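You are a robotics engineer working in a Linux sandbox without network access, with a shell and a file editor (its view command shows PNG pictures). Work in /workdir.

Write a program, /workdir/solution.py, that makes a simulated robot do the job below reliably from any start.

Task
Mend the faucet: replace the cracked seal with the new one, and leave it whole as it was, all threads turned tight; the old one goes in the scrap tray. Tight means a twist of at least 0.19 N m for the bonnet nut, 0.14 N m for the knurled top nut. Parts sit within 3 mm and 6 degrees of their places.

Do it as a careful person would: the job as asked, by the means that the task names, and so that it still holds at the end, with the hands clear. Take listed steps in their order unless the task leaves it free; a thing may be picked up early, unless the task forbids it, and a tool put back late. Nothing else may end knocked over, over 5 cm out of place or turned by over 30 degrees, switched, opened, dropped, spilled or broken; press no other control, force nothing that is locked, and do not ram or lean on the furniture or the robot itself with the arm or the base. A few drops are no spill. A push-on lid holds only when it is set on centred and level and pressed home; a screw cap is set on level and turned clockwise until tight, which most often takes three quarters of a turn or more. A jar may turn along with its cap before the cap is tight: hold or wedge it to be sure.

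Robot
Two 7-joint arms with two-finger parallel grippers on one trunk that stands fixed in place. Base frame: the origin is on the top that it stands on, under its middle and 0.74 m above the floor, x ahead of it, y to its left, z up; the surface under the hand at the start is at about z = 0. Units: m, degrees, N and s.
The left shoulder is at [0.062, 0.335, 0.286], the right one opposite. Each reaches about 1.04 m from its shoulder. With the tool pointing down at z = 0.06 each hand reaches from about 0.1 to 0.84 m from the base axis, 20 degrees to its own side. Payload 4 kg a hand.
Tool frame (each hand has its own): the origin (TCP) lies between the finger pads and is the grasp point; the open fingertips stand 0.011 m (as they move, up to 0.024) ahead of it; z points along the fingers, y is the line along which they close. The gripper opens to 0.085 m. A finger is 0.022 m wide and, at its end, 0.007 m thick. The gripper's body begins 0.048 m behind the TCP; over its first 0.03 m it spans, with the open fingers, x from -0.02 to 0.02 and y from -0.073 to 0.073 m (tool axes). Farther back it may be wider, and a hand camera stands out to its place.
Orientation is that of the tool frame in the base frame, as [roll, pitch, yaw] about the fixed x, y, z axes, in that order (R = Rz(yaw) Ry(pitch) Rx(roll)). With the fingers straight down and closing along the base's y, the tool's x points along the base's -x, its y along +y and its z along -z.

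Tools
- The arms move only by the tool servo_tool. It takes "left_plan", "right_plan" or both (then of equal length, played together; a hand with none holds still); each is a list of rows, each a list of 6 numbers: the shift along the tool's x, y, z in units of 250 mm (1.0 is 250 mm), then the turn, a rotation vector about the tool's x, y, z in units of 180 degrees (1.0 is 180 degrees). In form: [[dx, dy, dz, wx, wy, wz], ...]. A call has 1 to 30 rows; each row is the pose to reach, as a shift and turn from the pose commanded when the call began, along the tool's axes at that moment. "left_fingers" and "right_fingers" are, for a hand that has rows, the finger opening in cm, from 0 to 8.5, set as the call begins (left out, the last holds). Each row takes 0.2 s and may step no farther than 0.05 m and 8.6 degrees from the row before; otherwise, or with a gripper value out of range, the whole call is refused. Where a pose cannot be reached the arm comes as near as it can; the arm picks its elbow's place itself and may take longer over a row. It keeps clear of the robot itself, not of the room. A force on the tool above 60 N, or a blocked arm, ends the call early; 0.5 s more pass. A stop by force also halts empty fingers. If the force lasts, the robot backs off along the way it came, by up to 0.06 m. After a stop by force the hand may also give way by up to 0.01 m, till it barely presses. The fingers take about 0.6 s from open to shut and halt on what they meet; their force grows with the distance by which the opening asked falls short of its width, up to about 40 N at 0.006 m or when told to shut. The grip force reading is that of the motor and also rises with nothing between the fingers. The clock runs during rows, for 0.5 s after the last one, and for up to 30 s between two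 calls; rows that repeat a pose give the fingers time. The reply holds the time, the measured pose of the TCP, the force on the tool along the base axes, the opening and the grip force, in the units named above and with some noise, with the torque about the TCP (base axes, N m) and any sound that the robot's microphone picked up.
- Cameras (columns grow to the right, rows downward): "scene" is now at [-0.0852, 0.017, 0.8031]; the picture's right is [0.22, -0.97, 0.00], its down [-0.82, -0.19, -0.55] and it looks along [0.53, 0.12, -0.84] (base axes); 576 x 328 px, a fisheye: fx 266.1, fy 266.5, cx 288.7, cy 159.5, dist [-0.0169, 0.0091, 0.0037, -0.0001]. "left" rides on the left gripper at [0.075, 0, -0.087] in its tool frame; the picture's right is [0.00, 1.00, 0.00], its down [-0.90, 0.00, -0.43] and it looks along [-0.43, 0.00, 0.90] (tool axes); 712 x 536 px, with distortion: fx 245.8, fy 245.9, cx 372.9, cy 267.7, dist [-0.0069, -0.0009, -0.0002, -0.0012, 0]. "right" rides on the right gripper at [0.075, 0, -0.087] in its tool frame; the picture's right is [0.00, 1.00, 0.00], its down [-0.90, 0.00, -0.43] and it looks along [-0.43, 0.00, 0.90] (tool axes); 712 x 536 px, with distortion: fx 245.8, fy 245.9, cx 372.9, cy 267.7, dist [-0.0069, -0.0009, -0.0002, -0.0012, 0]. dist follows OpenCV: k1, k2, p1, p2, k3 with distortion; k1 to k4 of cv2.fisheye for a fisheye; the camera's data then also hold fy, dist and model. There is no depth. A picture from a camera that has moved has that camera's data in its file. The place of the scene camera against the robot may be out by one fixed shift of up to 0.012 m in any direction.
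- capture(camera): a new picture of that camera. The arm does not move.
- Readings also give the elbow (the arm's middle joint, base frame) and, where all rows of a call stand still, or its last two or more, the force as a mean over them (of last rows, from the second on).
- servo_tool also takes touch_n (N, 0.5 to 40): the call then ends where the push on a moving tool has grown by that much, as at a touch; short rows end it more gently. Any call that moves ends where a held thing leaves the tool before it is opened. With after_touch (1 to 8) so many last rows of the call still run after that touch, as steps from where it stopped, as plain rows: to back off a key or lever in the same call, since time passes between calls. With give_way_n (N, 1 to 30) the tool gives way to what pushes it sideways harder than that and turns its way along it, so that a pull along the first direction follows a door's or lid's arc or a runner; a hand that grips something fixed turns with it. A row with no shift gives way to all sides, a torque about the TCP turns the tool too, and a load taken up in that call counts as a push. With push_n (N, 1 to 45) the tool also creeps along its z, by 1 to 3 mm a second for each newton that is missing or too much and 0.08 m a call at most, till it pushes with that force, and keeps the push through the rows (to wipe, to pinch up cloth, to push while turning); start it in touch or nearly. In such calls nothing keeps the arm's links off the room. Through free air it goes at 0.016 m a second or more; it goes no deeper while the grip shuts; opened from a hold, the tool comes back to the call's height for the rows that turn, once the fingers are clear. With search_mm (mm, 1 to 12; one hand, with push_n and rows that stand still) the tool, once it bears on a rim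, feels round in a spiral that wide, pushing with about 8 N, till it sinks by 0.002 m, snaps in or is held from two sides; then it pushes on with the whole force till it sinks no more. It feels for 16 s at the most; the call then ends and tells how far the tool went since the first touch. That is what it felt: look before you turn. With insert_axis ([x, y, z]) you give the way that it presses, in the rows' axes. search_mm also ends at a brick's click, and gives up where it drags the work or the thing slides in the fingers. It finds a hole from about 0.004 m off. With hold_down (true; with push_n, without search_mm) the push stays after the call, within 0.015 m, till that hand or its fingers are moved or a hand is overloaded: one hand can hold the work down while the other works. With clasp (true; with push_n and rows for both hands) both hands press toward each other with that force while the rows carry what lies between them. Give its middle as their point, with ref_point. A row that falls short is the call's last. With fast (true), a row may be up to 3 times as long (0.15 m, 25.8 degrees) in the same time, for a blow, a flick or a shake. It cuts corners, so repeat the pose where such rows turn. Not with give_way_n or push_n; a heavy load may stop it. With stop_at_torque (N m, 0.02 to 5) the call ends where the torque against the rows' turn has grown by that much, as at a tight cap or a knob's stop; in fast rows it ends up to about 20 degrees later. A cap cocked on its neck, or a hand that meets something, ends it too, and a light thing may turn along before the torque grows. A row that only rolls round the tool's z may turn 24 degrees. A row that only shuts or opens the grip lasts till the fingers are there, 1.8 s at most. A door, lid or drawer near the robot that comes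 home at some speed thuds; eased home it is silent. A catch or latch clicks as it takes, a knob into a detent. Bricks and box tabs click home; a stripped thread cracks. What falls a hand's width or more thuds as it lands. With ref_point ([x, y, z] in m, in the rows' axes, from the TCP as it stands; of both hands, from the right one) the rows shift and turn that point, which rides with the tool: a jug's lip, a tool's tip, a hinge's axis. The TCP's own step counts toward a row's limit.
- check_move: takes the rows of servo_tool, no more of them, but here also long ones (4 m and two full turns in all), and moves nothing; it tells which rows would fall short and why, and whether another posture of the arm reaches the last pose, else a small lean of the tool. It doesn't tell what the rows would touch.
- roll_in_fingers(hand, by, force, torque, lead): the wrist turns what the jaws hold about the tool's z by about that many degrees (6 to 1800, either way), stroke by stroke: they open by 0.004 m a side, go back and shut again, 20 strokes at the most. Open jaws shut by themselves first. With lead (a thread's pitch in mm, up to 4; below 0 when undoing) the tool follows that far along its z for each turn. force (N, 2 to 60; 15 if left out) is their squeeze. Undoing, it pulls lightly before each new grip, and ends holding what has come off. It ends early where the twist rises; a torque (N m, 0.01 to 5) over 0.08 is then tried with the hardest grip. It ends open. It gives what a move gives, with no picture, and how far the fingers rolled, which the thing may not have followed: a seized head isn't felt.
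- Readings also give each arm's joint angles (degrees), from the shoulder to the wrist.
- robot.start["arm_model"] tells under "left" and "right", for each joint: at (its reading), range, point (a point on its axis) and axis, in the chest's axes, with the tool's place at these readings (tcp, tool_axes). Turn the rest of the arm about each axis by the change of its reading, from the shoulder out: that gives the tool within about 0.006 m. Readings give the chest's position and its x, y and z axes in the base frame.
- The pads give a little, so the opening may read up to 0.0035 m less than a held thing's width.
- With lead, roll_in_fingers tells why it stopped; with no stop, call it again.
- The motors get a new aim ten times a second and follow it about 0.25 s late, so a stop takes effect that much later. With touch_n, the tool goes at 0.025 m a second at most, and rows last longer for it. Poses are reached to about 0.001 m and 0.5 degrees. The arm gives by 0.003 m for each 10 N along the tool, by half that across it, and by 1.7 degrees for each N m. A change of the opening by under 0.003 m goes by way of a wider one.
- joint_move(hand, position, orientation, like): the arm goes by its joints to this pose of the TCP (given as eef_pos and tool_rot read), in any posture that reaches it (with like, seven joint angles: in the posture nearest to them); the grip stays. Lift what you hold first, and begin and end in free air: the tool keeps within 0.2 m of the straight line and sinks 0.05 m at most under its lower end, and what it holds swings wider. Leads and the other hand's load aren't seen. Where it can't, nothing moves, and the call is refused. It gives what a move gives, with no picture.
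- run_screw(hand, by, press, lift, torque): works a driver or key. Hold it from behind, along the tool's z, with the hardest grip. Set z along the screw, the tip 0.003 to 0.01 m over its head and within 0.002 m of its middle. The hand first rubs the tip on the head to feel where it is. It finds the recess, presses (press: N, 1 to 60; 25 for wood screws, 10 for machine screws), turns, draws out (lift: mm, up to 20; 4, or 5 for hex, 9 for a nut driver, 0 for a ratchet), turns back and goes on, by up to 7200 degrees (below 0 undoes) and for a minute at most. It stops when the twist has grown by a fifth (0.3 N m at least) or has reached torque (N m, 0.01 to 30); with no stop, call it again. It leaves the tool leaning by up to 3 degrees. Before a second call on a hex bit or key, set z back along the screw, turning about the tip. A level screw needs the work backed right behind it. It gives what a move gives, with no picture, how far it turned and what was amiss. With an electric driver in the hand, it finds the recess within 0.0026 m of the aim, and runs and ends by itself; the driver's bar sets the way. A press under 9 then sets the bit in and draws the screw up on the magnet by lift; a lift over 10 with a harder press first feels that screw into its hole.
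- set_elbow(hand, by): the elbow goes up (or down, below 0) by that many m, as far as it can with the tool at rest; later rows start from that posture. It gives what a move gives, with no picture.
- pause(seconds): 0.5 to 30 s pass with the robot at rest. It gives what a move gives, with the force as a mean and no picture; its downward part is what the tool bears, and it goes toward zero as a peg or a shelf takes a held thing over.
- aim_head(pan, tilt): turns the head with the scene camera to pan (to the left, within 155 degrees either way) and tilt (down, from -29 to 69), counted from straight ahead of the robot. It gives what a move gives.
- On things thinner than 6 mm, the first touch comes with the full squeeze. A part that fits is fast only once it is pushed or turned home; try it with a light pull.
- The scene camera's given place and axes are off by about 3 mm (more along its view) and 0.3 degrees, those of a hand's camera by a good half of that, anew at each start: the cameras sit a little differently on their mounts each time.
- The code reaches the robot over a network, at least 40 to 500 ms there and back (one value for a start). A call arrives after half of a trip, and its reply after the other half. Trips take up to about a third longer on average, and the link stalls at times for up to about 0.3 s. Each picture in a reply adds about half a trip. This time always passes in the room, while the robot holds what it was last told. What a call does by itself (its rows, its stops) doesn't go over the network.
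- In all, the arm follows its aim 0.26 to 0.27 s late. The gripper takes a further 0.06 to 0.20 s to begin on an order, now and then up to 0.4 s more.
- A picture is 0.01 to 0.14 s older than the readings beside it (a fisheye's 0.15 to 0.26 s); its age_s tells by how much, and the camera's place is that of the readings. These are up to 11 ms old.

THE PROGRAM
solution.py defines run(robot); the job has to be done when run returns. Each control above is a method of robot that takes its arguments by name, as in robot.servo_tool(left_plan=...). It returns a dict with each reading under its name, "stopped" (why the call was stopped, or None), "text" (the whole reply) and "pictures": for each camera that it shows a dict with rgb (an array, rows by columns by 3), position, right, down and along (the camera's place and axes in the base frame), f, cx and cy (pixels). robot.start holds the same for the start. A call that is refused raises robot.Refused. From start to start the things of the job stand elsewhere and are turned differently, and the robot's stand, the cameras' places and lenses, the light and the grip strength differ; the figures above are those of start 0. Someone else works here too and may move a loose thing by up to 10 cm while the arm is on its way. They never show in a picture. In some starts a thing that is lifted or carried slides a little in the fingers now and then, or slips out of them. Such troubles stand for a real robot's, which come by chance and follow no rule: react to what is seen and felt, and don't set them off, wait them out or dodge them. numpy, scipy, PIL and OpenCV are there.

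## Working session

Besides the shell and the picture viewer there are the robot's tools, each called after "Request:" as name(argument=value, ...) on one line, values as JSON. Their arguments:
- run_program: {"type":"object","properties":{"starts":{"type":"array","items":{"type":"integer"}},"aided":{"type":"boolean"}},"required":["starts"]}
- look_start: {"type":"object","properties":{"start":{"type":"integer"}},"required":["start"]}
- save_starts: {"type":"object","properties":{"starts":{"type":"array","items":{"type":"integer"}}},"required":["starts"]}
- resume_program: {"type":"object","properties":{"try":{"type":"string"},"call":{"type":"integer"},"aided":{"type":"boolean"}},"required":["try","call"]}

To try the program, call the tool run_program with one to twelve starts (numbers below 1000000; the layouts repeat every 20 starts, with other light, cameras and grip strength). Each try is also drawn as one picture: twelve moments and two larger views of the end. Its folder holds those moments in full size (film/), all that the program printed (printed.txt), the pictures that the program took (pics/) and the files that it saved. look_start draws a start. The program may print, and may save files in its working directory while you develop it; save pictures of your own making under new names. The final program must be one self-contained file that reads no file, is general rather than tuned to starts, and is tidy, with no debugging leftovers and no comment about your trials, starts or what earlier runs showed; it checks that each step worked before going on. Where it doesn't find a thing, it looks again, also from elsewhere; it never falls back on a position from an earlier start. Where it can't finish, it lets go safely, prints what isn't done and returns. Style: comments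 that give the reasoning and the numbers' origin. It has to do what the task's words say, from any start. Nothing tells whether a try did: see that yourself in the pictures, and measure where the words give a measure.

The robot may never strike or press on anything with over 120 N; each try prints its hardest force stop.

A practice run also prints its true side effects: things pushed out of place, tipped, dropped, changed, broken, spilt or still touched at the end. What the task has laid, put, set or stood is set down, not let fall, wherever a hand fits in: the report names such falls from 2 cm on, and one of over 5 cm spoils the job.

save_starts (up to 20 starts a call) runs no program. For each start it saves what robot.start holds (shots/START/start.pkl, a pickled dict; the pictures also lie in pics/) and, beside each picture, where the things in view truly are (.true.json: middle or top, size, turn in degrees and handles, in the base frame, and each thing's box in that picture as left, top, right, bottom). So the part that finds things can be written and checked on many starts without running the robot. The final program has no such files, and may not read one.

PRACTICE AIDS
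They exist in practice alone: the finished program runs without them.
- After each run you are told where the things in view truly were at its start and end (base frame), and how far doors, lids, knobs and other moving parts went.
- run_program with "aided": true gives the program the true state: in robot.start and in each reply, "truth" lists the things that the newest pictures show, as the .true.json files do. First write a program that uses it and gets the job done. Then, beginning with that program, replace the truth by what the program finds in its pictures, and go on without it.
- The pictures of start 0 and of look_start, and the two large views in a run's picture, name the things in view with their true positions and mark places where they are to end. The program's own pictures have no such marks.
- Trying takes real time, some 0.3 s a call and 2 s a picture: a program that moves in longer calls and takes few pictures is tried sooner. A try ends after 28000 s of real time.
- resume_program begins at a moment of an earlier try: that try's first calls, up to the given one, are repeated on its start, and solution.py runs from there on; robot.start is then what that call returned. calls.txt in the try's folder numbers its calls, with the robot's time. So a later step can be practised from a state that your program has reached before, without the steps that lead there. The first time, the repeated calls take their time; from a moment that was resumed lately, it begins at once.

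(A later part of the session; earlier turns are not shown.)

```bash
cd /workdir; cat src/c_bench.py src/d_eyes.py
```

```text
# ---------------------------------------------------------------- the faucet and its parts
# The measures come from the hand camera's pictures and from touch.

LEAN = 38.0          # of the hand at a low part: lets the palm pass the stem, and keeps the camera off the table
MOST_LEAN = 77.0     # any more, and the wrist comes too close to the table
THREAD_TURNS = 6     # both nuts
POST = [(0.03, 0.009), (0.019, 0.075), (0.012, 0.083), (0.005, 0.128)]  # (radius, top): flange, body, cartridge, stem
BOARD = Shape("wood", block(220, 90, 6))
BOARD_MIDDLE, BOARD_TOP = -0.04, 0.006   # counted from the post along the spout
TABS = (-0.161, 0.081)                   # that hold the board down
PEG, PEG_TOP = -0.11, 0.039
TRAY = Shape("yellow", block(118, 98, 26))
TRAY_INSIDE, TRAY_TOP, TRAY_FLOOR = np.array([0.055, 0.045]), 0.026, 0.004
HANDLE_GRIP = np.array([0.04, 0.0, 0.009])      # from the lever's foot to its handle, which is 12 mm square
TUBE = [(24, 22), (36, 23), (47, 26), (59, 31), (84, 45), (112, 60), (124, 63), (137, 60), (146, 50), (150, 36), (150, 24)]
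TUBE_GRIP = np.array([0.052, 0.0, 0.0235])      # from the spout's foot to the tube, near its centre of mass
TUBE_SLOPE = 24.0
SPOUT_PARKED = (-85, -75, -95, -60, 85, 95, 60) # its turn on the peg, best first: clear of post, tray and the leaning hand
SAG_ON_POST, SAG_ON_PEG = 2.0, 17.5             # its weight tips it as far as the play allows
FOOT_ON_PEG = np.array([-0.0033, 0.0, 0.0128])  # from the peg's place, as it hangs there


@dataclass(eq=False)
class Grasp:
    """Where the hand stands in a part's own frame, and how far it opens to get there."""
    pose: tuple
    opening: float
    width: float


@dataclass(eq=False)
class Hold(Grasp):
    """A grasp as it has turned out; its opening is enough to let go."""
    part: "Part"
    kind: Grasp


@dataclass(eq=False)
class Part:
    """A part of the faucet. Its frame has the origin at its foot, the middle of its underside, and z along its hole."""
    name: str
    shape: Shape
    width: float              # between the pads
    height: float
    seat: float               # height of the foot when it sits on the faucet
    entry: float              # height of the foot where its hole has to find a close fit
    bite: float = 0.002       # how far above the foot the pads end
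    tilt: float = 0.0         # of the hand, which has to lean where the post would meet its palm
    turn: float = None        # where its x points on the faucet, counted from the spout; None if it is round
    rests: tuple = ((0, 0),)  # the ways in which it can lie, as turns about its x and y
    touch: float = 6.0        # N with which it is pushed on; more would shift it in the fingers
    pitch: float = 0.0        # of its thread
    least_twist: float = 0.0  # N m that the task asks for
    on_post: bool = True
    pose: tuple = None        # while it is loose and its place is known
    lost_at: np.ndarray = None
    fell: bool = False        # since it was last in the fingers
    missed: tuple = ()        # places where the fingers did not find it

    def lose(self, near, fell=False):
        self.on_post, self.pose, self.lost_at = False, None, at_height(near, 0)
        self.fell |= fell

    def rest_turns(self):
        return np.array([rot_y(y) @ rot_x(x) for x, y in self.rests])

    def standing(self, spot, turn):
        """Its pose when it is turned this way and its lowest point is level with `spot`."""
        return spot - UP * (self.shape.points @ turn[2]).min(), turn

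    def rim_grasp(self, yaw, tilt):
        """The pads' lowest corner lies on the part's axis, just above its foot."""
        R = pointing(yaw, tilt)
        lowest = [0.011 * np.sign(tilt), 0, tip_ahead(self.width)]
        return Grasp((self.bite * UP - R @ lowest, R), self.width + 0.016, self.width)

    def tube_grasp(self, yaw, tilt, roll=0):
        """The pads end 16 mm past the tube's middle. A rolled hand opens less, for its lower finger's sake."""
        R = expm(roll * rot_y(-TUBE_SLOPE)[:, 0]) @ pointing(yaw, tilt)
        return Grasp((TUBE_GRIP - R[:, 2] * (tip_ahead(self.width) - 0.016), R), self.width + (0.01 if roll else 0.02), self.width)

    @cached_property
    def work_grasps(self):
        """Those with which it can be taken off the post and put on, best first."""
        if self.name == "spout":
            # Best, the hand leans over the tube. Close to the shoulder the arm cannot fold that far.
            return [self.tube_grasp(0, -25), self.tube_grasp(180, -10), self.tube_grasp(180, 0)]
        return [self.rim_grasp(yaw, self.tilt) for yaw in ((0,) if self.turn is None else (180, 0))]

    @cached_property
    def other_grasps(self):
        """Those that serve to move or turn it when it lies badly."""
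        if self.name == "spout":
            rolls = [0] + [side * roll for roll in (25, 45, 55, 62, 75, 90, 115) for side in (1, -1)]
            stances = ((0, 0), (0, -25), (0, 20), (0, -40), (180, -10), (180, -35))
            return [self.tube_grasp(yaw, tilt, roll) for roll in rolls for yaw, tilt in stances]
        yaws = (0,) if self.turn is None else (180, 0)
        upright = [self.rim_grasp(yaw, tilt) for tilt in (0, -25, LEAN, -45, -55) for yaw in yaws]
        if len(self.rests) == 1:
            return upright
        # Upside down, the hand leans as far as it can, since it can only right the part by leaning the other way.
        middle = self.height / 2 * UP
        ways = [(middle, 180, self.width, tilt) for tilt in (45, LEAN, -60, -45, -25, 0)]
        if self.name == "lever":
            ways += [(middle, side, self.height, tilt) for tilt in (0, -25, 25) for side in (90, -90)]
            ways += [(HANDLE_GRIP, side, 0.012, tilt) for tilt in (0, -25, -45) for side in (0, 90, -90, 180)]
        over = []
        for (point, angle, width, tilt), yaw in itertools.product(ways, yaws):
            grasp, turn = self.rim_grasp(yaw, tilt), rot_x(angle)
            over.append(Grasp(compose((point - turn @ middle, turn), grasp.pose), width + 0.018, width))
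        # A hand that leans away from the lever's handle would stand it on the handle's end.
        return upright + [grasp for grasp in over if self.turn is None or grasp.pose[1][0, 2] < 0.01]

    def righted(self, grasp):
        """The turn nearest to upright in which this grasp can bring it to within 8 mm of the table."""
        back, hand = -grasp.pose[1][:, 2], placed(hand_points(grasp.width + 0.009, grasp.width), grasp.pose)
        hinge = unit(np.cross(back + 0.001 * grasp.pose[1][:, 0], UP))  # if any would do, the one that raises the camera
        turns = [expm(tip * hinge) for tip in range(0, 181, 3)]
        return next((turn for turn in turns if slant(turn @ back) < MOST_LEAN
                     and (hand @ turn[2]).min() > (self.shape.points @ turn[2]).min() - 0.008), turns[-1])

    def can_right(self, grasp):
        """Let go at less than 80 degrees, it falls upright or onto its rim. The spout has to reach its peg."""
        if self.name == "spout":
            return slant(-grasp.pose[1][:, 2]) < 63
        return slant(self.righted(grasp)[:, 2]) < 80


def make_parts():
    """In the order in which they come off. A deep hole is drawn as a short bevel, since its wall is mostly hidden."""
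    any_way = ((0, 0), (0, 90), (0, 180))
    nut = Shape("dark", lathe([(2.5, 0.8), (3.5, 0), (11.8, 0), (11.8, 17), (0, 17)]), marks=[bore(-1, 0, 7.5), bore(1, 17, 7.5, False)])
    # The lever has a square hole, and a red and blue tag on top of its handle.
    tag = [Mark(side, (63, 0, z), corners((0.044, 0.05), [0], [z / 1000]), side > 0) for side, z in ((1, 15), (-1, 4))]
    lever = Shape("light", lathe([(0, 0), (14.5, 0), (14.5, 15), (12.5, 17), (0, 17)]), block(60, 11, 10) + [0.044, 0, 0.0045],
                  marks=tag + [bore(1, 17, 9.5), bore(-1, 0, 9.5)])
    dome = Shape("light", lathe([(17, 0.8), (18, 0), (23.5, 0), (23.5, 10), (18.5, 17), (8, 17), (7, 16.2)]), marks=[bore(1, 17, 13)])
    bonnet = Shape("yellow", lathe([(18, 0.8), (19, 0), (25, 0), (25, 20), (16.5, 20), (16.5, 28), (8, 28), (7, 27.2)]), marks=[bore(1, 28, 12)])
    spout = Shape("light", sleeve(24, 18.7, 34), pipe(TUBE, 9.2))
    parts = [
        Part("top nut", nut, 0.024, 0.017, 0.120, 0.128, 0.0023, rests=any_way, touch=4, pitch=0.001, least_twist=0.14),
        Part("lever", lever, 0.023, 0.017, 0.103, 0.115, turn=90, rests=((0, 0), (90, 0), (-90, 0), (180, 0))),
        Part("dome", dome, 0.048, 0.017, 0.086, 0.093, rests=any_way),
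        Part("bonnet nut", bonnet, 0.05, 0.028, 0.0645, 0.076, 0.004, rests=any_way, touch=4, pitch=0.0015, least_twist=0.19),
        Part("glide ring", Shape("light", sleeve(23.5, 18.5, 11)), 0.047, 0.011, 0.053, 0.075, 0.003, LEAN),
        Part("spout", spout, 0.0187, 0.034, 0.019, 0.075, turn=0, rests=((90, 5), (-90, 5)), touch=3.5),
        Part("cracked seal", Shape("dark", sleeve(24, 18.5, 10)), 0.048, 0.010, 0.009, 0.075, tilt=LEAN),
        Part("new seal", Shape("red", sleeve(24, 18.5, 10)), 0.048, 0.010, 0.009, 0.075, tilt=LEAN, on_post=False),
    ]
    return {part.name: part for part in parts}


# ---------------------------------------------------------------- the table
# Obstacles are upright cylinders: rows of (x, y, radius, height).

ROBOT = np.array([(0, 0, 0.07, 1), (0.06, 0.33, 0.07, 1), (0.06, -0.33, 0.07, 1)])  # its trunk and the arms' feet


def posts(a, b, radius, height):
    n = int(np.linalg.norm(b - a) / max(radius, 0.008)) + 2
    return np.array([(*p[:2], radius, height) for p in np.linspace(a, b, n)])


def pillars(points):
    return np.insert(points[::3], 2, 0.003, axis=1)


def clearance(points, obstacles, most=0.03):
    """The least gap between these points and the obstacles, beside or above them, up to `most`."""
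    low, high = points.min(0) - most, points.max(0) + most
    o = obstacles[((obstacles[:, :2] + obstacles[:, 2:3] > low[:2]) & (obstacles[:, :2] - obstacles[:, 2:3] < high[:2])).all(1)]
    points = points[points[:, 2] < o[:, 3].max(initial=0) + most].astype(np.float32)
    o = o.astype(np.float32)
    beside = np.hypot(points[:, None, 0] - o[:, 0], points[:, None, 1] - o[:, 1]) - o[:, 2]
    return float(np.maximum(beside, points[:, None, 2] - o[:, 3]).min(initial=most))


class Bench:
    """What is known of the table and the things on it."""

    def __init__(self):
        self.parts = make_parts()
        self.axis = self.heading = None   # the faucet's post, and where the spout points
        self.tray = None                  # its pose
        self.outline = None               # of the table top
        self.others = ROBOT               # obstacles that are no part of the job
        self.shunned = []                 # spots that turned out not to be free

    def place(self, ahead, aside=0.0, z=0.0):
        """A point counted from the post: ahead along the spout, aside along the lever."""
        return self.axis + rot_z(self.heading) @ [ahead, aside, z]

    def seat(self, part):
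        sag = SAG_ON_POST if part.name == "spout" else 0
        return self.place(0, 0, part.seat), rot_z(self.heading + (part.turn or 0)) @ rot_y(sag)

    def on_peg(self, heading):
        return self.place(PEG) + rot_z(heading) @ FOOT_ON_PEG, rot_z(heading) @ rot_y(SAG_ON_PEG)

    def in_tray(self, points, margin=0.0):
        return (abs(placed(points, inverse(self.tray))[..., :2]) < TRAY_INSIDE + margin).all(-1)

    def on_board(self, points, margin=0.0):
        local = (points - self.place(BOARD_MIDDLE)) @ rot_z(self.heading)
        return (abs(local[..., :2]) < BOARD.points[:, :2].max(0) + margin).all(-1)

    def floor(self, points, margin=0.0):
        return np.where(self.on_board(points, margin), BOARD_TOP, TRAY_FLOOR * self.in_tray(points))

    def from_edge(self, points):
        """How far these points lie within the table's outline."""
        sides = unit(np.roll(self.outline, -1, 0) - self.outline)
        offsets = points[..., None, :2] - self.outline
        return (sides[:, 0] * offsets[..., 1] - sides[:, 1] * offsets[..., 0]).min(-1)

    def is_open(self, points, margin=0.0):
        """Whether these points are on the table and off all that is no part of the job."""
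        good = self.from_edge(points) > margin
        for x, y, radius, _ in self.others:
            good &= np.hypot(points[..., 0] - x, points[..., 1] - y) > radius + margin
        return good

    def bodies(self, without=None):
        """The parts whose place is known, each with its pose."""
        return [(part, self.seat(part) if part.on_post else part.pose)
                for part in self.parts.values() if part is not without and (part.on_post or part.pose)]

    def outlines(self, without=None, with_post=True):
        """Known things that hide a part in a picture, or could be taken for it."""
        found = [placed(points, pose) for part, pose in self.bodies(without) if with_post or not part.on_post for points in part.shape.slices]
        found += [placed(block(26, 26, 6).reshape(-1, 3), (self.place(x), rot_z(self.heading))) for x in TABS]
        if without and without.shape.look == TRAY.look:
            found.append(placed(TRAY.points, self.tray))
        found += [self.axis + lathe([(1000 * r, 0), (1000 * r, 1000 * top)]).reshape(-1, 3) for r, top in POST[0 if with_post else -1:]]
        return found + [corners((x - r, x + r), (y - r, y + r), (0, min(top, 0.27))) for x, y, r, top in self.others]

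    def obstacles(self, without=None, foot=None):
        """All that the hand has to keep off, less the part it is after and what that part, with its foot there, sits on."""
        at_post, at_peg = (foot is not None and apart(foot, self.place(x)) < 0.015 for x in (0, PEG))
        found = [self.others, [(*self.place(x)[:2], 0.014, 0.006) for x in TABS]]
        found.append([(*self.axis[:2], *level) for level in POST[-1 if at_post else 0:]])
        if not at_peg:
            found.append([(*self.place(PEG)[:2], 0.014, PEG_TOP)])
        for part, pose in self.bodies(without):
            points = placed(part.shape.points, pose)
            found.append(pillars(points[apart(points, self.axis) > 0.03] if part.on_post and at_post else points))
        rim = placed(np.array([(1, 1, 0), (1, -1, 0), (-1, -1, 0), (-1, 1, 0)]) * [*TRAY_INSIDE + 0.002, 0], self.tray)
        found += [posts(a, b, 0.004, TRAY_TOP) for a, b in zip(rim, np.roll(rim, 1, 0))]
        return np.vstack(found)

    def taken(self, part):
        """Where this part must not be stood: on other things, or where the spout and the leaning hand need room."""
        spout, seal = self.parts["spout"], self.parts["new seal"]
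        found = [self.obstacles(part), [(*self.tray[0][:2], 0.08, 1)], posts(self.axis, self.place(0, -0.14), 0.04, 1)]
        found += [posts(self.place(TABS[0], aside), self.place(TABS[1], aside), 0.016, 1) for aside in (-0.03, 0.03)]
        if part is not spout:
            found += [pillars(placed(spout.shape.points, pose)) for pose in (self.seat(spout), self.on_peg(self.heading + SPOUT_PARKED[0]))]
        found += [[(*spot[:2], 0.03, 1)] for spot in self.shunned]
        if seal.pose and part is not seal:
            found.append([(*seal.pose[0][:2], 0.045, 1)])
        return np.vstack(found) * [1, 1, 1, 0] + [0, 0, 0, 1]

    def has_room(self, points, taken):
        return clearance(points[::4], taken) > 0.02 and self.from_edge(points).min() > 0.04

    def is_put_by(self, part):
        """Whether a loose part is out of the way: on a free spot, or on the peg."""
        if part.name == "spout" and apart(part.pose[0], self.place(PEG)) < 0.01:
            return True
        return self.has_room(placed(part.shape.points, part.pose), self.taken(part))

    def free_spots(self, part, shoulder):
        """Places on the table with room round them, nearest to the faucet first."""
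        spots = grid(self.axis, 0.36, 0.015).reshape(-1, 3)
        taken = self.taken(part)
        gap = np.min([apart(spots, thing) - thing[2] for thing in taken], 0)
        from_others = np.min([apart(spots, thing) - thing[2] for thing in self.others], 0)
        inside = self.from_edge(spots)
        good = (gap > part.width / 2 + 0.028) & (inside > 0.07)
        cost = apart(spots, self.axis) + np.maximum(0, 0.13 - inside) + 2 * np.maximum(0, 0.16 - from_others)
        cost += 3 * np.maximum(0, abs(apart(spots, shoulder) - 0.47) - 0.12)  # where the hand can lean any way
        return spots[good][np.argsort(cost[good])]


# ---------------------------------------------------------------- finding things

SEEN = 0.5    # a shape in its true place scores 0.55 to 1.3
# How widely a fit first searches, along and about the base's axes.
LYING = np.array([0.004, 0.004, 0, 0, 0, 10])
CAUGHT = np.array([0.001, 0.001, 0.002, 0, 0, 3])
ANY_WAY = np.array([0.005, 0.005, 0.005, 12, 12, 12])
WIDE = (6, 6, 4, 4, 2.5, 2.5, 1.5, 1.5, 1, 1, 1, 1)  # spans in pixels, for a search that may start far off


class Eyes:
    """Takes pictures, and enters what they show in the bench."""

    def __init__(self, robot, arm, bench):
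        self.robot, self.arm, self.bench = robot, arm, bench
        self.mount_error = np.zeros(3)  # of the hand's camera, in its own axes
        self.random = np.random.default_rng(0)

    def look(self):
        """The hand camera's picture, without the hand."""
        arm = self.arm
        shot = self.robot.capture(camera=arm.side)["pictures"][arm.side]
        hand = [placed(points, (arm.pos, arm.rot)) for points in hand_outlines(arm.width)]
        picture = Picture(shot, grid(at_height(arm.pos, 0), 0.25, 0.005), hand)
        picture.position += self.mount_error @ picture.axes
        return picture

    def spots(self, pictures, look, near, reach, top):
        """Points over the open table, up to `top`, on whose look the pictures agree."""
        cells = grid(near, reach, 0.004)
        points = (cells[self.bench.is_open(cells)] + np.arange(0.004, top, 0.007)[:, None, None] * UP).reshape(-1, 3)
        votes = sum(p.shows(points) * np.where(p.at(p.looks[look], points) > 0.4, 1, -1) for p in pictures)
        return points[votes >= min(2, votes.max(initial=0))] if len(points) else near[None]

    def guesses(self, shape, spots, turns=np.eye(3)[None], count=2500):
        """Poses on the table, turned one of these ways and then about the vertical, that put some point of the shape on a spot."""
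        lowest, chosen = (turns[:, 2] @ shape.points.T).min(1), self.random.integers(len(turns), size=8 * count)
        turns = expm(np.outer(self.random.uniform(0, 360, len(chosen)), UP)) @ turns[chosen]
        feet = self.random.choice(spots, len(chosen)) - np.einsum("nij,nj->ni", turns, self.random.choice(shape.points, len(chosen)))
        closest = np.argsort(abs(feet[:, 2] + lowest[chosen]))[:count]
        feet[:, 2] = -lowest[chosen]
        return feet[closest], turns[closest]

    # ------------------------------------------------------------ the room

    def overview(self, pan):
        """The head's picture, from which the table's outline is taken: the largest stretch of its colour."""
        self.arm.note(self.robot.aim_head(pan=pan, tilt=64))
        ahead = rot_z(pan)[:, 0]
        scene = Picture(self.robot.capture(camera="scene")["pictures"]["scene"], grid(0.35 * ahead, 0.3, 0.01))
        cells = grid(0.5 * ahead, 0.75, 0.006)
        labels, count = ndimage.label(ndimage.binary_opening(scene.shows_bare(cells), iterations=3))
        if not count:
            raise Mishap("the head's picture shows no table")
        table = cells[labels == np.bincount(labels[labels > 0]).argmax()]
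        self.bench.outline = cv2.convexHull(table[:, :2].astype(np.float32))[:, 0]
        return scene

    def find_board(self, pictures, near, reach):
        score, pose = BOARD.fit(pictures, self.guesses(BOARD, self.spots(pictures, BOARD.look, near, reach, BOARD_TOP), count=5000), LYING)
        if score < SEEN:
            raise Mishap("the faucet's board is not in the picture")
        return pose

    def place_faucet(self, pictures, board):
        """The board is the same both ways round; the spout tells at which end the post stands."""
        bench, spout = self.bench, self.bench.parts["spout"]

        def try_heading(heading):
            bench.heading, bench.axis = heading, at_height(board[0], 0) - BOARD_MIDDLE * rot_z(heading)[:, 0]
            return spout.shape.fit(pictures, bench.seat(spout), np.array([0.002, 0.002, 0.002, 0, 0, 2]), (4, 2.5, 1.5))[0]
        try_heading(max((bearing(board[1][:, 0]) + turn for turn in (0, 180)), key=try_heading))

    def calibrate(self, pictures, board):
        """The board's true pose, from views all round. The camera's mounting error turns with the hand,
        so it cancels in their mean, and is what remains in each."""
        fits = [BOARD.fit([p], board, np.array([0.003, 0.003, 0.002, 0, 0, 1]))[1] for p in pictures]
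        middle = at_height(np.mean([foot for foot, _ in fits], 0), 0)
        self.mount_error = np.mean([p.axes @ (middle - foot) for p, (foot, _) in zip(pictures, fits)], 0)
        for picture in pictures:
            picture.position += self.mount_error @ picture.axes
        return middle, rot_z(bearing(sum(turn[:, 0] for _, turn in fits)))

    def find_tray(self, pictures, near, reach):
        """Says whether it is seen. The bonnet nut and the post are yellow too, so they are left out."""
        pictures = [p.without(self.bench.outlines(self.bench.parts["cracked seal"])) for p in pictures]
        spots = self.spots(pictures, TRAY.look, near, reach, TRAY_TOP)
        starts = [self.guesses(TRAY, spots, count=5000)] + [self.bench.tray] * bool(self.bench.tray)
        score, pose = max((TRAY.fit(pictures, poses, LYING) for poses in starts), key=lambda fit: fit[0])
        if score > SEEN:
            self.bench.tray = pose
        return score > SEEN

    def map_others(self, pictures):
        """Where no picture shows the bare table, and nothing of the job explains that, something else stands.
        Its height is not measured: it is taken to rise as steeply as a folded card stands, to 0.27 m."""
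        bench = self.bench
        cells = grid(at_height(bench.outline.mean(0), 0), 0.75, 0.012)
        covered = ~np.any([p.shows_bare(cells) for p in pictures], 0) & (bench.from_edge(cells) > 0.012)
        covered &= ~bench.on_board(cells, 0.03) & ~bench.in_tray(cells, 0.03)
        covered = ndimage.binary_opening(covered, np.ones((4, 4)))  # wider than a seal's rim or the spout's tube
        heights = np.minimum(0.27, 0.02 + 2 * 0.012 * ndimage.distance_transform_edt(covered))
        bench.others = np.vstack([ROBOT, np.c_[cells[covered][:, :2], np.full(covered.sum(), 0.012), heights[covered]]])

    # ------------------------------------------------------------ loose parts

    def fits(self, part, pictures, ways, spread, askew):
        """The best fit for each of these sets of poses, and the best leaning one, from near these and from `askew`.
        That has more freedom to fit by chance, so it has to score clearly higher."""
        fits = [part.shape.fit(pictures, poses, spread) for poses in ways]
        feet, turns = (np.repeat(each, 400, 0) for each in zip(*[pose for _, pose in fits]))
        leaning = expm(self.random.normal(0, 15, (len(feet), 3))) @ turns
        feet = feet + (turns - leaning) @ part.shape.middle + self.random.normal(0, 0.003, feet.shape)
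        score, pose = part.shape.fit(pictures, (np.vstack([feet, askew[0]]), np.vstack([leaning, askew[1]])), ANY_WAY, WIDE)
        return fits + [(score - 0.06, pose)] * all(pose[1][2] @ turn[2] < np.cos(np.radians(6)) for _, (_, turn) in fits)

    def find(self, part, pictures, near, reach):
        """(score, pose) of a part that may lie or lean anywhere near, or may have fallen onto the post or the peg."""
        bench, shape = self.bench, part.shape
        off_post = [p.without(bench.outlines(part)) for p in pictures]
        spots = self.spots(off_post, shape.look, near, reach, 0.015 + np.ptp(shape.points, axis=0).max())
        ways = [self.guesses(shape, spots, turn[None]) for turn in part.rest_turns()]
        askew = self.guesses(shape, spots, Rotation.random(2000, self.random).as_matrix(), 5000)
        for feet, turns in ways + [askew]:
            feet[:, 2] += bench.floor(feet + turns @ shape.middle)
        fits = self.fits(part, off_post, ways, LYING, askew)
        headings = [0] if part.turn is None else range(0, 360, 5)
        caught = [[(bench.place(0, 0, z), rot_z(heading)) for z in np.arange(part.seat, POST[-1][1], 0.003) for heading in headings]]
        if part.name == "spout":
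            caught.append([bench.on_peg(heading) for heading in headings])
        for poses in caught:
            lowest, poses = poses[0][0], tuple(map(np.array, zip(*poses)))
            if part.lost_at is not None and max(apart(part.lost_at, lowest), apart(near, lowest)) < 0.14:
                on_post = [p.without(bench.outlines(part, with_post=False)) for p in pictures]
                for score, (foot, turn) in self.fits(part, on_post, [poses], CAUGHT, poses):
                    fits.append((score, (at_height(foot, max(foot[2], lowest[2])), turn)))

        def discounted(score, pose):
            """A likeness counts for less where the fingers have found it false, above all among the post's many rims."""
            misses = sum(apart(pose[0], foot) < 0.01 and pose[1][2] @ turn[2] > 0.85 for foot, turn in part.missed)
            return score - misses * (0.4 if apart(pose[0], bench.axis) < 0.01 else 0.1), pose
        return max(itertools.starmap(discounted, fits), key=lambda fit: fit[0])

    def confirm(self, part):
        """Looks whether the part still lies where it was, and gives the shift that leads to its true place."""
        picture = self.look().without(self.bench.outlines(part))
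        spread = np.array([0.003, 0.003, 0, 0, 0, 0 if part.turn is None else 2])
        score, pose = part.shape.fit([picture], part.pose, spread, (4, 2.5, 1.5, 1.5, 1, 1, 1))
        off = apart(pose[0], part.pose[0])
        if score < 0.7 * SEEN or off > 0.008:  # a single view, in which the fingers hide much, scores lower
            raise Mishap("it is not where it was")
        if off < 0.0025:
            # Picture and memory agree, and each is good to a millimetre, so their mean is better than either.
            pose = (pose[0] + part.pose[0]) / 2, part.pose[1] @ expm(logm(part.pose[1].T @ pose[1]) / 2)
        return compose(pose, inverse(part.pose))

    def slide(self, part, pose):
        """How far below this pose a held part hangs."""
        drops = np.arange(-0.006, 0.02, 0.0005)
        feet, turns = pose[0] - np.outer(drops, UP), np.array([pose[1]] * len(drops))
        return drops[part.shape.scores([self.look()], feet, turns, 2.5).argmax()]

    def is_bare(self, points, hidden):
        """Whether the table is free under these points."""
        picture, ground = self.look().without([hidden]), points * [1, 1, 0]
        ground = np.vstack([ground, (ground + ground.mean(0)) / 2])
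        return np.mean(picture.shows(ground) & ~picture.shows_bare(ground)) < 0.15
```

```bash
cd /workdir; cat src/e_hand.py
```

```text
# ---------------------------------------------------------------- picking up and setting down

APPROACH = 0.032   # the last stretch to a grasp goes by touch; it is as long as the tallest part is high


def hole_search(step, count):
    """Offsets (along the pads, across them) to try for a hole; the pads leave more doubt along them."""
    points = [step * np.array([i + j % 2 / 2, 0.86 * j, 0]) for i in range(-5, 6) for j in range(-2, 3)]
    return sorted(points, key=lambda p: np.hypot(p[0], 2.5 * p[1]))[:count]


def turns_near(angle):
    return [angle + turn for turn in sorted(range(-165, 181, 15), key=abs)]


def alike(part, pose, yaw):
    """The poses that come to the same: a round part can be counted as turned any way, best toward `yaw`."""
    if part.turn is not None:
        return [pose]
    return [(pose[0], pose[1] @ rot_z(angle)) for angle in turns_near(yaw - bearing(pose[1][:, 0]))]


@dataclass
class Plan:
    """A part's pose, and the hand's pose for a grasp on it."""
    pose: tuple
    grasp: Grasp
    hand: tuple


class Handler:
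    """Finds, picks up, carries and sets down the parts."""

    def __init__(self, robot):
        self.arm, self.bench = Arm(robot, "left"), Bench()
        self.eyes = Eyes(robot, self.arm, self.bench)

    # ------------------------------------------------------------ planning

    def stance(self, part, pose, grasp, obstacles):
        """(gap to the obstacles, plan), with the hand drawn back as far as the floor needs; None if that fails.
        An open hand may give up 40 % of the part's height; a held part may be let go 14 mm above its place."""
        p, R = compose(pose, grasp.pose)
        if slant(-R[:, 2]) > MOST_LEAN or not self.arm.spans(p, R):
            return None
        out, leeway = (UP, 0.014) if grasp is self.arm.hold else (way_out(R), min(0.01, 0.4 * part.height))
        points = placed(hand_points(grasp.opening, grasp.width), (p, R))
        back = max(0, (self.bench.floor(points, 0.002) + 0.0015 - points[:, 2]).max()) / out[2]
        if back > leeway:
            return None
        gap = clearance(np.vstack([points + out * back, points + out * APPROACH]), obstacles, 0.012)
        return gap - back / 2, Plan(pose, grasp, (p + out * back, R))

    def choose(self, part, poses, grasps, least_gap=0.002):
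        """A plan with the first of the grasps that has room and reach at one of the poses, or None.
        Room counts first, then level pads, then the poses' order."""
        obstacles = self.bench.obstacles(part, poses[0][0])
        for grasp in grasps:
            options = filter(None, (self.stance(part, pose, grasp, obstacles) for pose in poses))
            options = sorted(options, key=lambda option: (-round(option[0], 3), round(abs(option[1].hand[1][2, 1]), 1)))
            for gap, plan in options[:4]:
                if gap >= least_gap and self.arm.reaches(*plan.hand):
                    return plan
        return None

    def serving(self, part, poses, grasps):
        """Those of the grasps with which the part can be brought to one of the poses."""
        return [grasp for grasp in grasps if self.choose(part, poses, [grasp], -0.002)]

    # ------------------------------------------------------------ moving about

    def held_pose(self):
        return compose((self.arm.pos, self.arm.rot), inverse(self.arm.hold.pose))

    def held_height(self):
        return self.held_pose()[0][2]

    def bring(self, foot, turn, step=0.045, **options):
        """Moves the held part straight to this pose."""
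        return self.arm.move(*compose((foot, turn), self.arm.hold.pose), step, **options)

    def hop(self, p, R, **options):
        """Goes up and across to the pose over this one, as high as the hand and its load need on the way."""
        arm, points = self.arm, hand_points(0.085, 0)
        if arm.hold:
            points = np.vstack([points, placed(arm.hold.part.shape.points, inverse(arm.hold.pose))])
        goal = at_height(p, max(p[2], CARRY))
        swept = np.vstack([placed(points[::3], pose) for pose in arm.route(goal, R)])
        obstacles = self.bench.obstacles()[len(ROBOT):]  # the arm keeps off the robot by itself
        extra = next((z for z in np.arange(0, 0.16, 0.02) if clearance(swept + z * UP, obstacles) > 0.012), 0.16)
        if extra:
            arm.rise(max(arm.aim[0][2], CARRY) + extra)
        arm.travel(goal + extra * UP, R, **options)

    # ------------------------------------------------------------ looking for a part

    def views(self, p):
        """Three pictures that look down on this point at a slant, past the fingers: a third of a turn apart or,
        where the hand has to lean out, side by side."""
        arm, pictures = self.arm, []
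        yaws = [arm.yaw_for(p, winding) for winding in (-125, 0, 125)[::1 if arm.winding() < 0 else -1]]
        stations = [(arm.drawn_in(p - 0.06 * rot_z(yaw)[:, 0]), pointing(yaw)) for yaw in yaws]
        if apart(p, arm.shoulder) > apart(arm.drawn_in(p), arm.shoulder) + 0.03:
            R = pointing(yaws[1], -40)
            shifts = [(0.11, 0.11, 0), (-0.03, 0, 0), (0.11, -0.11, 0)]
            stations = [(arm.drawn_in(p + rot_z(yaws[1]) @ shift, R[:, 2]), R) for shift in shifts]
        for station in stations:
            with suppress(Mishap):  # a picture from where the arm got to serves as well
                self.hop(*station, fingers=0.085, rest=2)
            pictures.append(self.eyes.look())
        return pictures

    def search(self, part):
        """Looks where the part was lost, then from higher up all round. What shows far off is looked at again close by."""
        round_about = [(part.lost_at + 0.25 * rot_z(angle)[:, 0], 0.3) for angle in range(0, 360, 90)]
        for centre, height in [(part.lost_at, CARRY), (part.lost_at, 0.3)] + round_about:
            if self.bench.from_edge(centre) < -0.1:
                continue
            score, pose = self.eyes.find(part, self.views(at_height(centre, height)), centre, 1.3 * height)
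            middle = at_height(placed(part.shape.middle, pose), 0)
            if score > 0.8 * SEEN and (height > CARRY or apart(middle, centre) > 0.07):
                score, pose = self.eyes.find(part, self.views(at_height(middle, CARRY)), middle, 0.1)
            if score > SEEN:
                part.pose = pose
                return
        if not part.missed:
            raise Trouble(f"the {part.name} is nowhere to be seen")
        part.missed = ()
        raise Mishap("it is nowhere but where the fingers have missed it")

    # ------------------------------------------------------------ taking

    def grip(self, part, grasps, yaw):
        """Shuts the fingers on a part, with the first of the grasps that has room."""
        arm, just_found = self.arm, not (part.on_post or part.pose)
        if just_found:
            self.search(part)
        poses = alike(part, self.bench.seat(part) if part.on_post else part.pose, yaw)
        # In a tight place the fingers may still get down, as they go by touch.
        plan = self.choose(part, poses, grasps) or self.choose(part, poses, grasps, -0.005)
        if not plan:
            raise Mishap("the hand has no room at it")
        (p, R), approach = plan.hand, APPROACH * way_out(plan.hand[1])
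        self.hop(p + approach, R, fingers=plan.grasp.opening)
        if not (part.on_post or just_found):
            arm.move(p + approach + 0.04 * UP, rest=2)
            p, R = compose(self.eyes.confirm(part), (p, R))
        arm.move(p + approach, R, rest=2)
        blocked = arm.move(p, touch_n=5) and np.linalg.norm(arm.pos - p) > 0.003
        if not blocked:
            arm.grip(0)
        if blocked or abs(arm.width - plan.grasp.width) > 0.0035:
            part.missed += (plan.pose,)
            raise Mishap("the fingers do not get round it")
        # The pads have centred the part between them; along them it stays where it was.
        in_part = compose(compose(inverse(plan.pose), plan.hand), (R.T @ (arm.pos - p) * [1, 0, 1], np.eye(3)))
        arm.hold = Hold(in_part, min(plan.grasp.opening, arm.width + 0.009), arm.width, part, plan.grasp)
        part.pose, part.missed, part.fell = None, (), False

    def lift(self):
        """Lifts the held part by touch, till no post or peg guides it any more. A part that only sags is levelled."""
        arm, part = self.arm, self.arm.hold.part
        foot, turn = compose(arm.aim, inverse(arm.hold.pose))
        at_post = apart(foot, self.bench.axis) < 0.02
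        height = max(part.entry, foot[2]) + 0.006 if at_post else foot[2] + 0.035
        stopped = self.bring(at_height(foot, height), rot_z(bearing(turn[:, 0])) if slant(turn[:, 2]) < 4 else turn, touch_n=15)
        caught = stopped or self.held_height() < height - 0.004
        part.on_post = caught and at_post
        if caught:
            raise Mishap("it is caught")

    # ------------------------------------------------------------ giving up

    def let_go(self):
        """Opens and draws back; gives the pose in which the part was left."""
        arm, pose = self.arm, self.held_pose()
        opening, arm.hold = arm.hold.opening, None
        arm.grip(opening)
        arm.move(arm.aim[0] - APPROACH * arm.rot[:, 2])
        return pose

    def set_down(self, plan):
        """Lowers the held part until it stands on what is under it, and lets go. One that tips over is looked for later."""
        arm, part, p = self.arm, self.arm.hold.part, plan.hand[0]
        arm.move(p + 0.022 * UP)
        arm.move(p + 0.003 * UP, touch_n=5)
        arm.move(p - 0.004 * UP, step=0.0015, touch_n=3)
        foot, _ = self.let_go()
        part.lose(foot)
        if slant(plan.pose[1][:, 2]) < 1:
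            part.pose = at_height(foot, plan.pose[0][2]), plan.pose[1]

    def feel_into(self, centre, turn, inside, touch, offsets):
        """Lowers the held part's foot to `inside`. Where it stands on a rim, it is lifted a little and tried close by."""
        for offset in offsets:
            aim = centre + rot_z(yaw_of(self.arm.rot)) @ offset
            if offset.any():
                self.bring(at_height(aim, self.held_height() + 0.003), turn)
            self.bring(at_height(aim, inside), turn, 0.00025 * touch, touch_n=touch)
            if self.held_height() < inside + 0.0035:
                return
        raise Mishap("its hole does not find the way")

    def peg_poses(self, spout):
        """The level spout on its peg, at the headings at which it would hang clear of all else and within reach."""
        bench = self.bench
        obstacles = np.vstack([bench.obstacles(spout, bench.place(PEG)), posts(bench.axis, bench.place(0, -0.14), 0.03, 1)])
        headings = [bench.heading + turn for turn in SPOUT_PARKED]
        return [(bench.place(PEG, 0, BOARD_TOP + 0.002), rot_z(heading)) for heading in headings
                if clearance(placed(spout.shape.points, bench.on_peg(heading)), obstacles) > 0.008
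                and self.has_stance(spout, bench.on_peg(heading), spout.work_grasps)]

    def hang_on_peg(self, plan):
        arm, spout, (foot, turn) = self.arm, self.arm.hold.part, compose(plan.hand, inverse(self.arm.hold.pose))
        self.hop(*plan.hand)
        self.bring(at_height(foot, PEG_TOP + 0.02), turn, rest=2)
        self.bring(at_height(foot, PEG_TOP + 0.002), turn, touch_n=3)
        self.feel_into(foot, turn, PEG_TOP - 0.01, 3, hole_search(0.005, 9))  # it has 4.7 mm of play
        self.bring(at_height(self.held_pose()[0], foot[2] + 0.001), turn, touch_n=3)
        self.bring(at_height(self.held_pose()[0], foot[2] - 0.003), turn, 0.001, touch_n=3)
        self.let_go()
        spout.pose = self.bench.on_peg(bearing(turn[:, 0]))

    def park(self, turn, next_grasps):
        """Sets the held part down, turned this way or about the vertical from it,
        on a free spot where the hand can come back to it with one of `next_grasps`."""
        arm, bench, hold, part = self.arm, self.bench, self.arm.hold, self.arm.hold.part
        yaws = turns_near(yaw_of(arm.aim[1]) - yaw_of(turn @ hold.pose[1]))
        taken = bench.taken(part)
        for spot in bench.free_spots(part, arm.shoulder)[:200:4]:
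            poses = [part.standing(spot, rot_z(yaw) @ turn) for yaw in yaws]
            poses = [pose for pose in poses if bench.has_room(placed(part.shape.points, pose), taken)]
            if next_grasps and hold.kind not in next_grasps:
                poses = [pose for pose in poses if self.has_stance(part, pose, next_grasps)]
            plan = poses and self.choose(part, poses, [hold], 0.005)
            if not plan:
                continue
            self.hop(*plan.hand)
            if self.eyes.is_bare(placed(part.shape.points, plan.pose), placed(part.shape.points, self.held_pose())):
                return self.set_down(plan)
            bench.shunned.append(spot)
            return self.park(turn, next_grasps)
        raise Trouble(f"there is no free spot for the {part.name}")

    def has_stance(self, part, pose, grasps):
        obstacles = self.bench.obstacles(part, pose[0])
        return any((self.stance(part, pose, grasp, obstacles) or [0])[0] > 0.005 for grasp in grasps)

    def stow(self, next_grasps):
        """Puts the held part away as upright as the hand can: the spout on its peg, the others on the table.
        One that this grasp cannot right is laid where a better grasp has room."""
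        hold, part = self.arm.hold, self.arm.hold.part
        if part.name == "spout":
            poses = self.peg_poses(part)
            plan = poses and self.choose(part, poses, [hold], -0.002)
            if plan:
                return self.hang_on_peg(plan)
        elif part.can_right(hold):
            turn = part.righted(hold)
            return self.park(turn, next_grasps if slant(turn[:, 2]) < 1 else [])
        as_it_lay = min(part.rest_turns(), key=lambda turn: turn[2] @ hold.pose[1][:, 2])
        self.park(as_it_lay, list(filter(part.can_right, part.other_grasps)))
```

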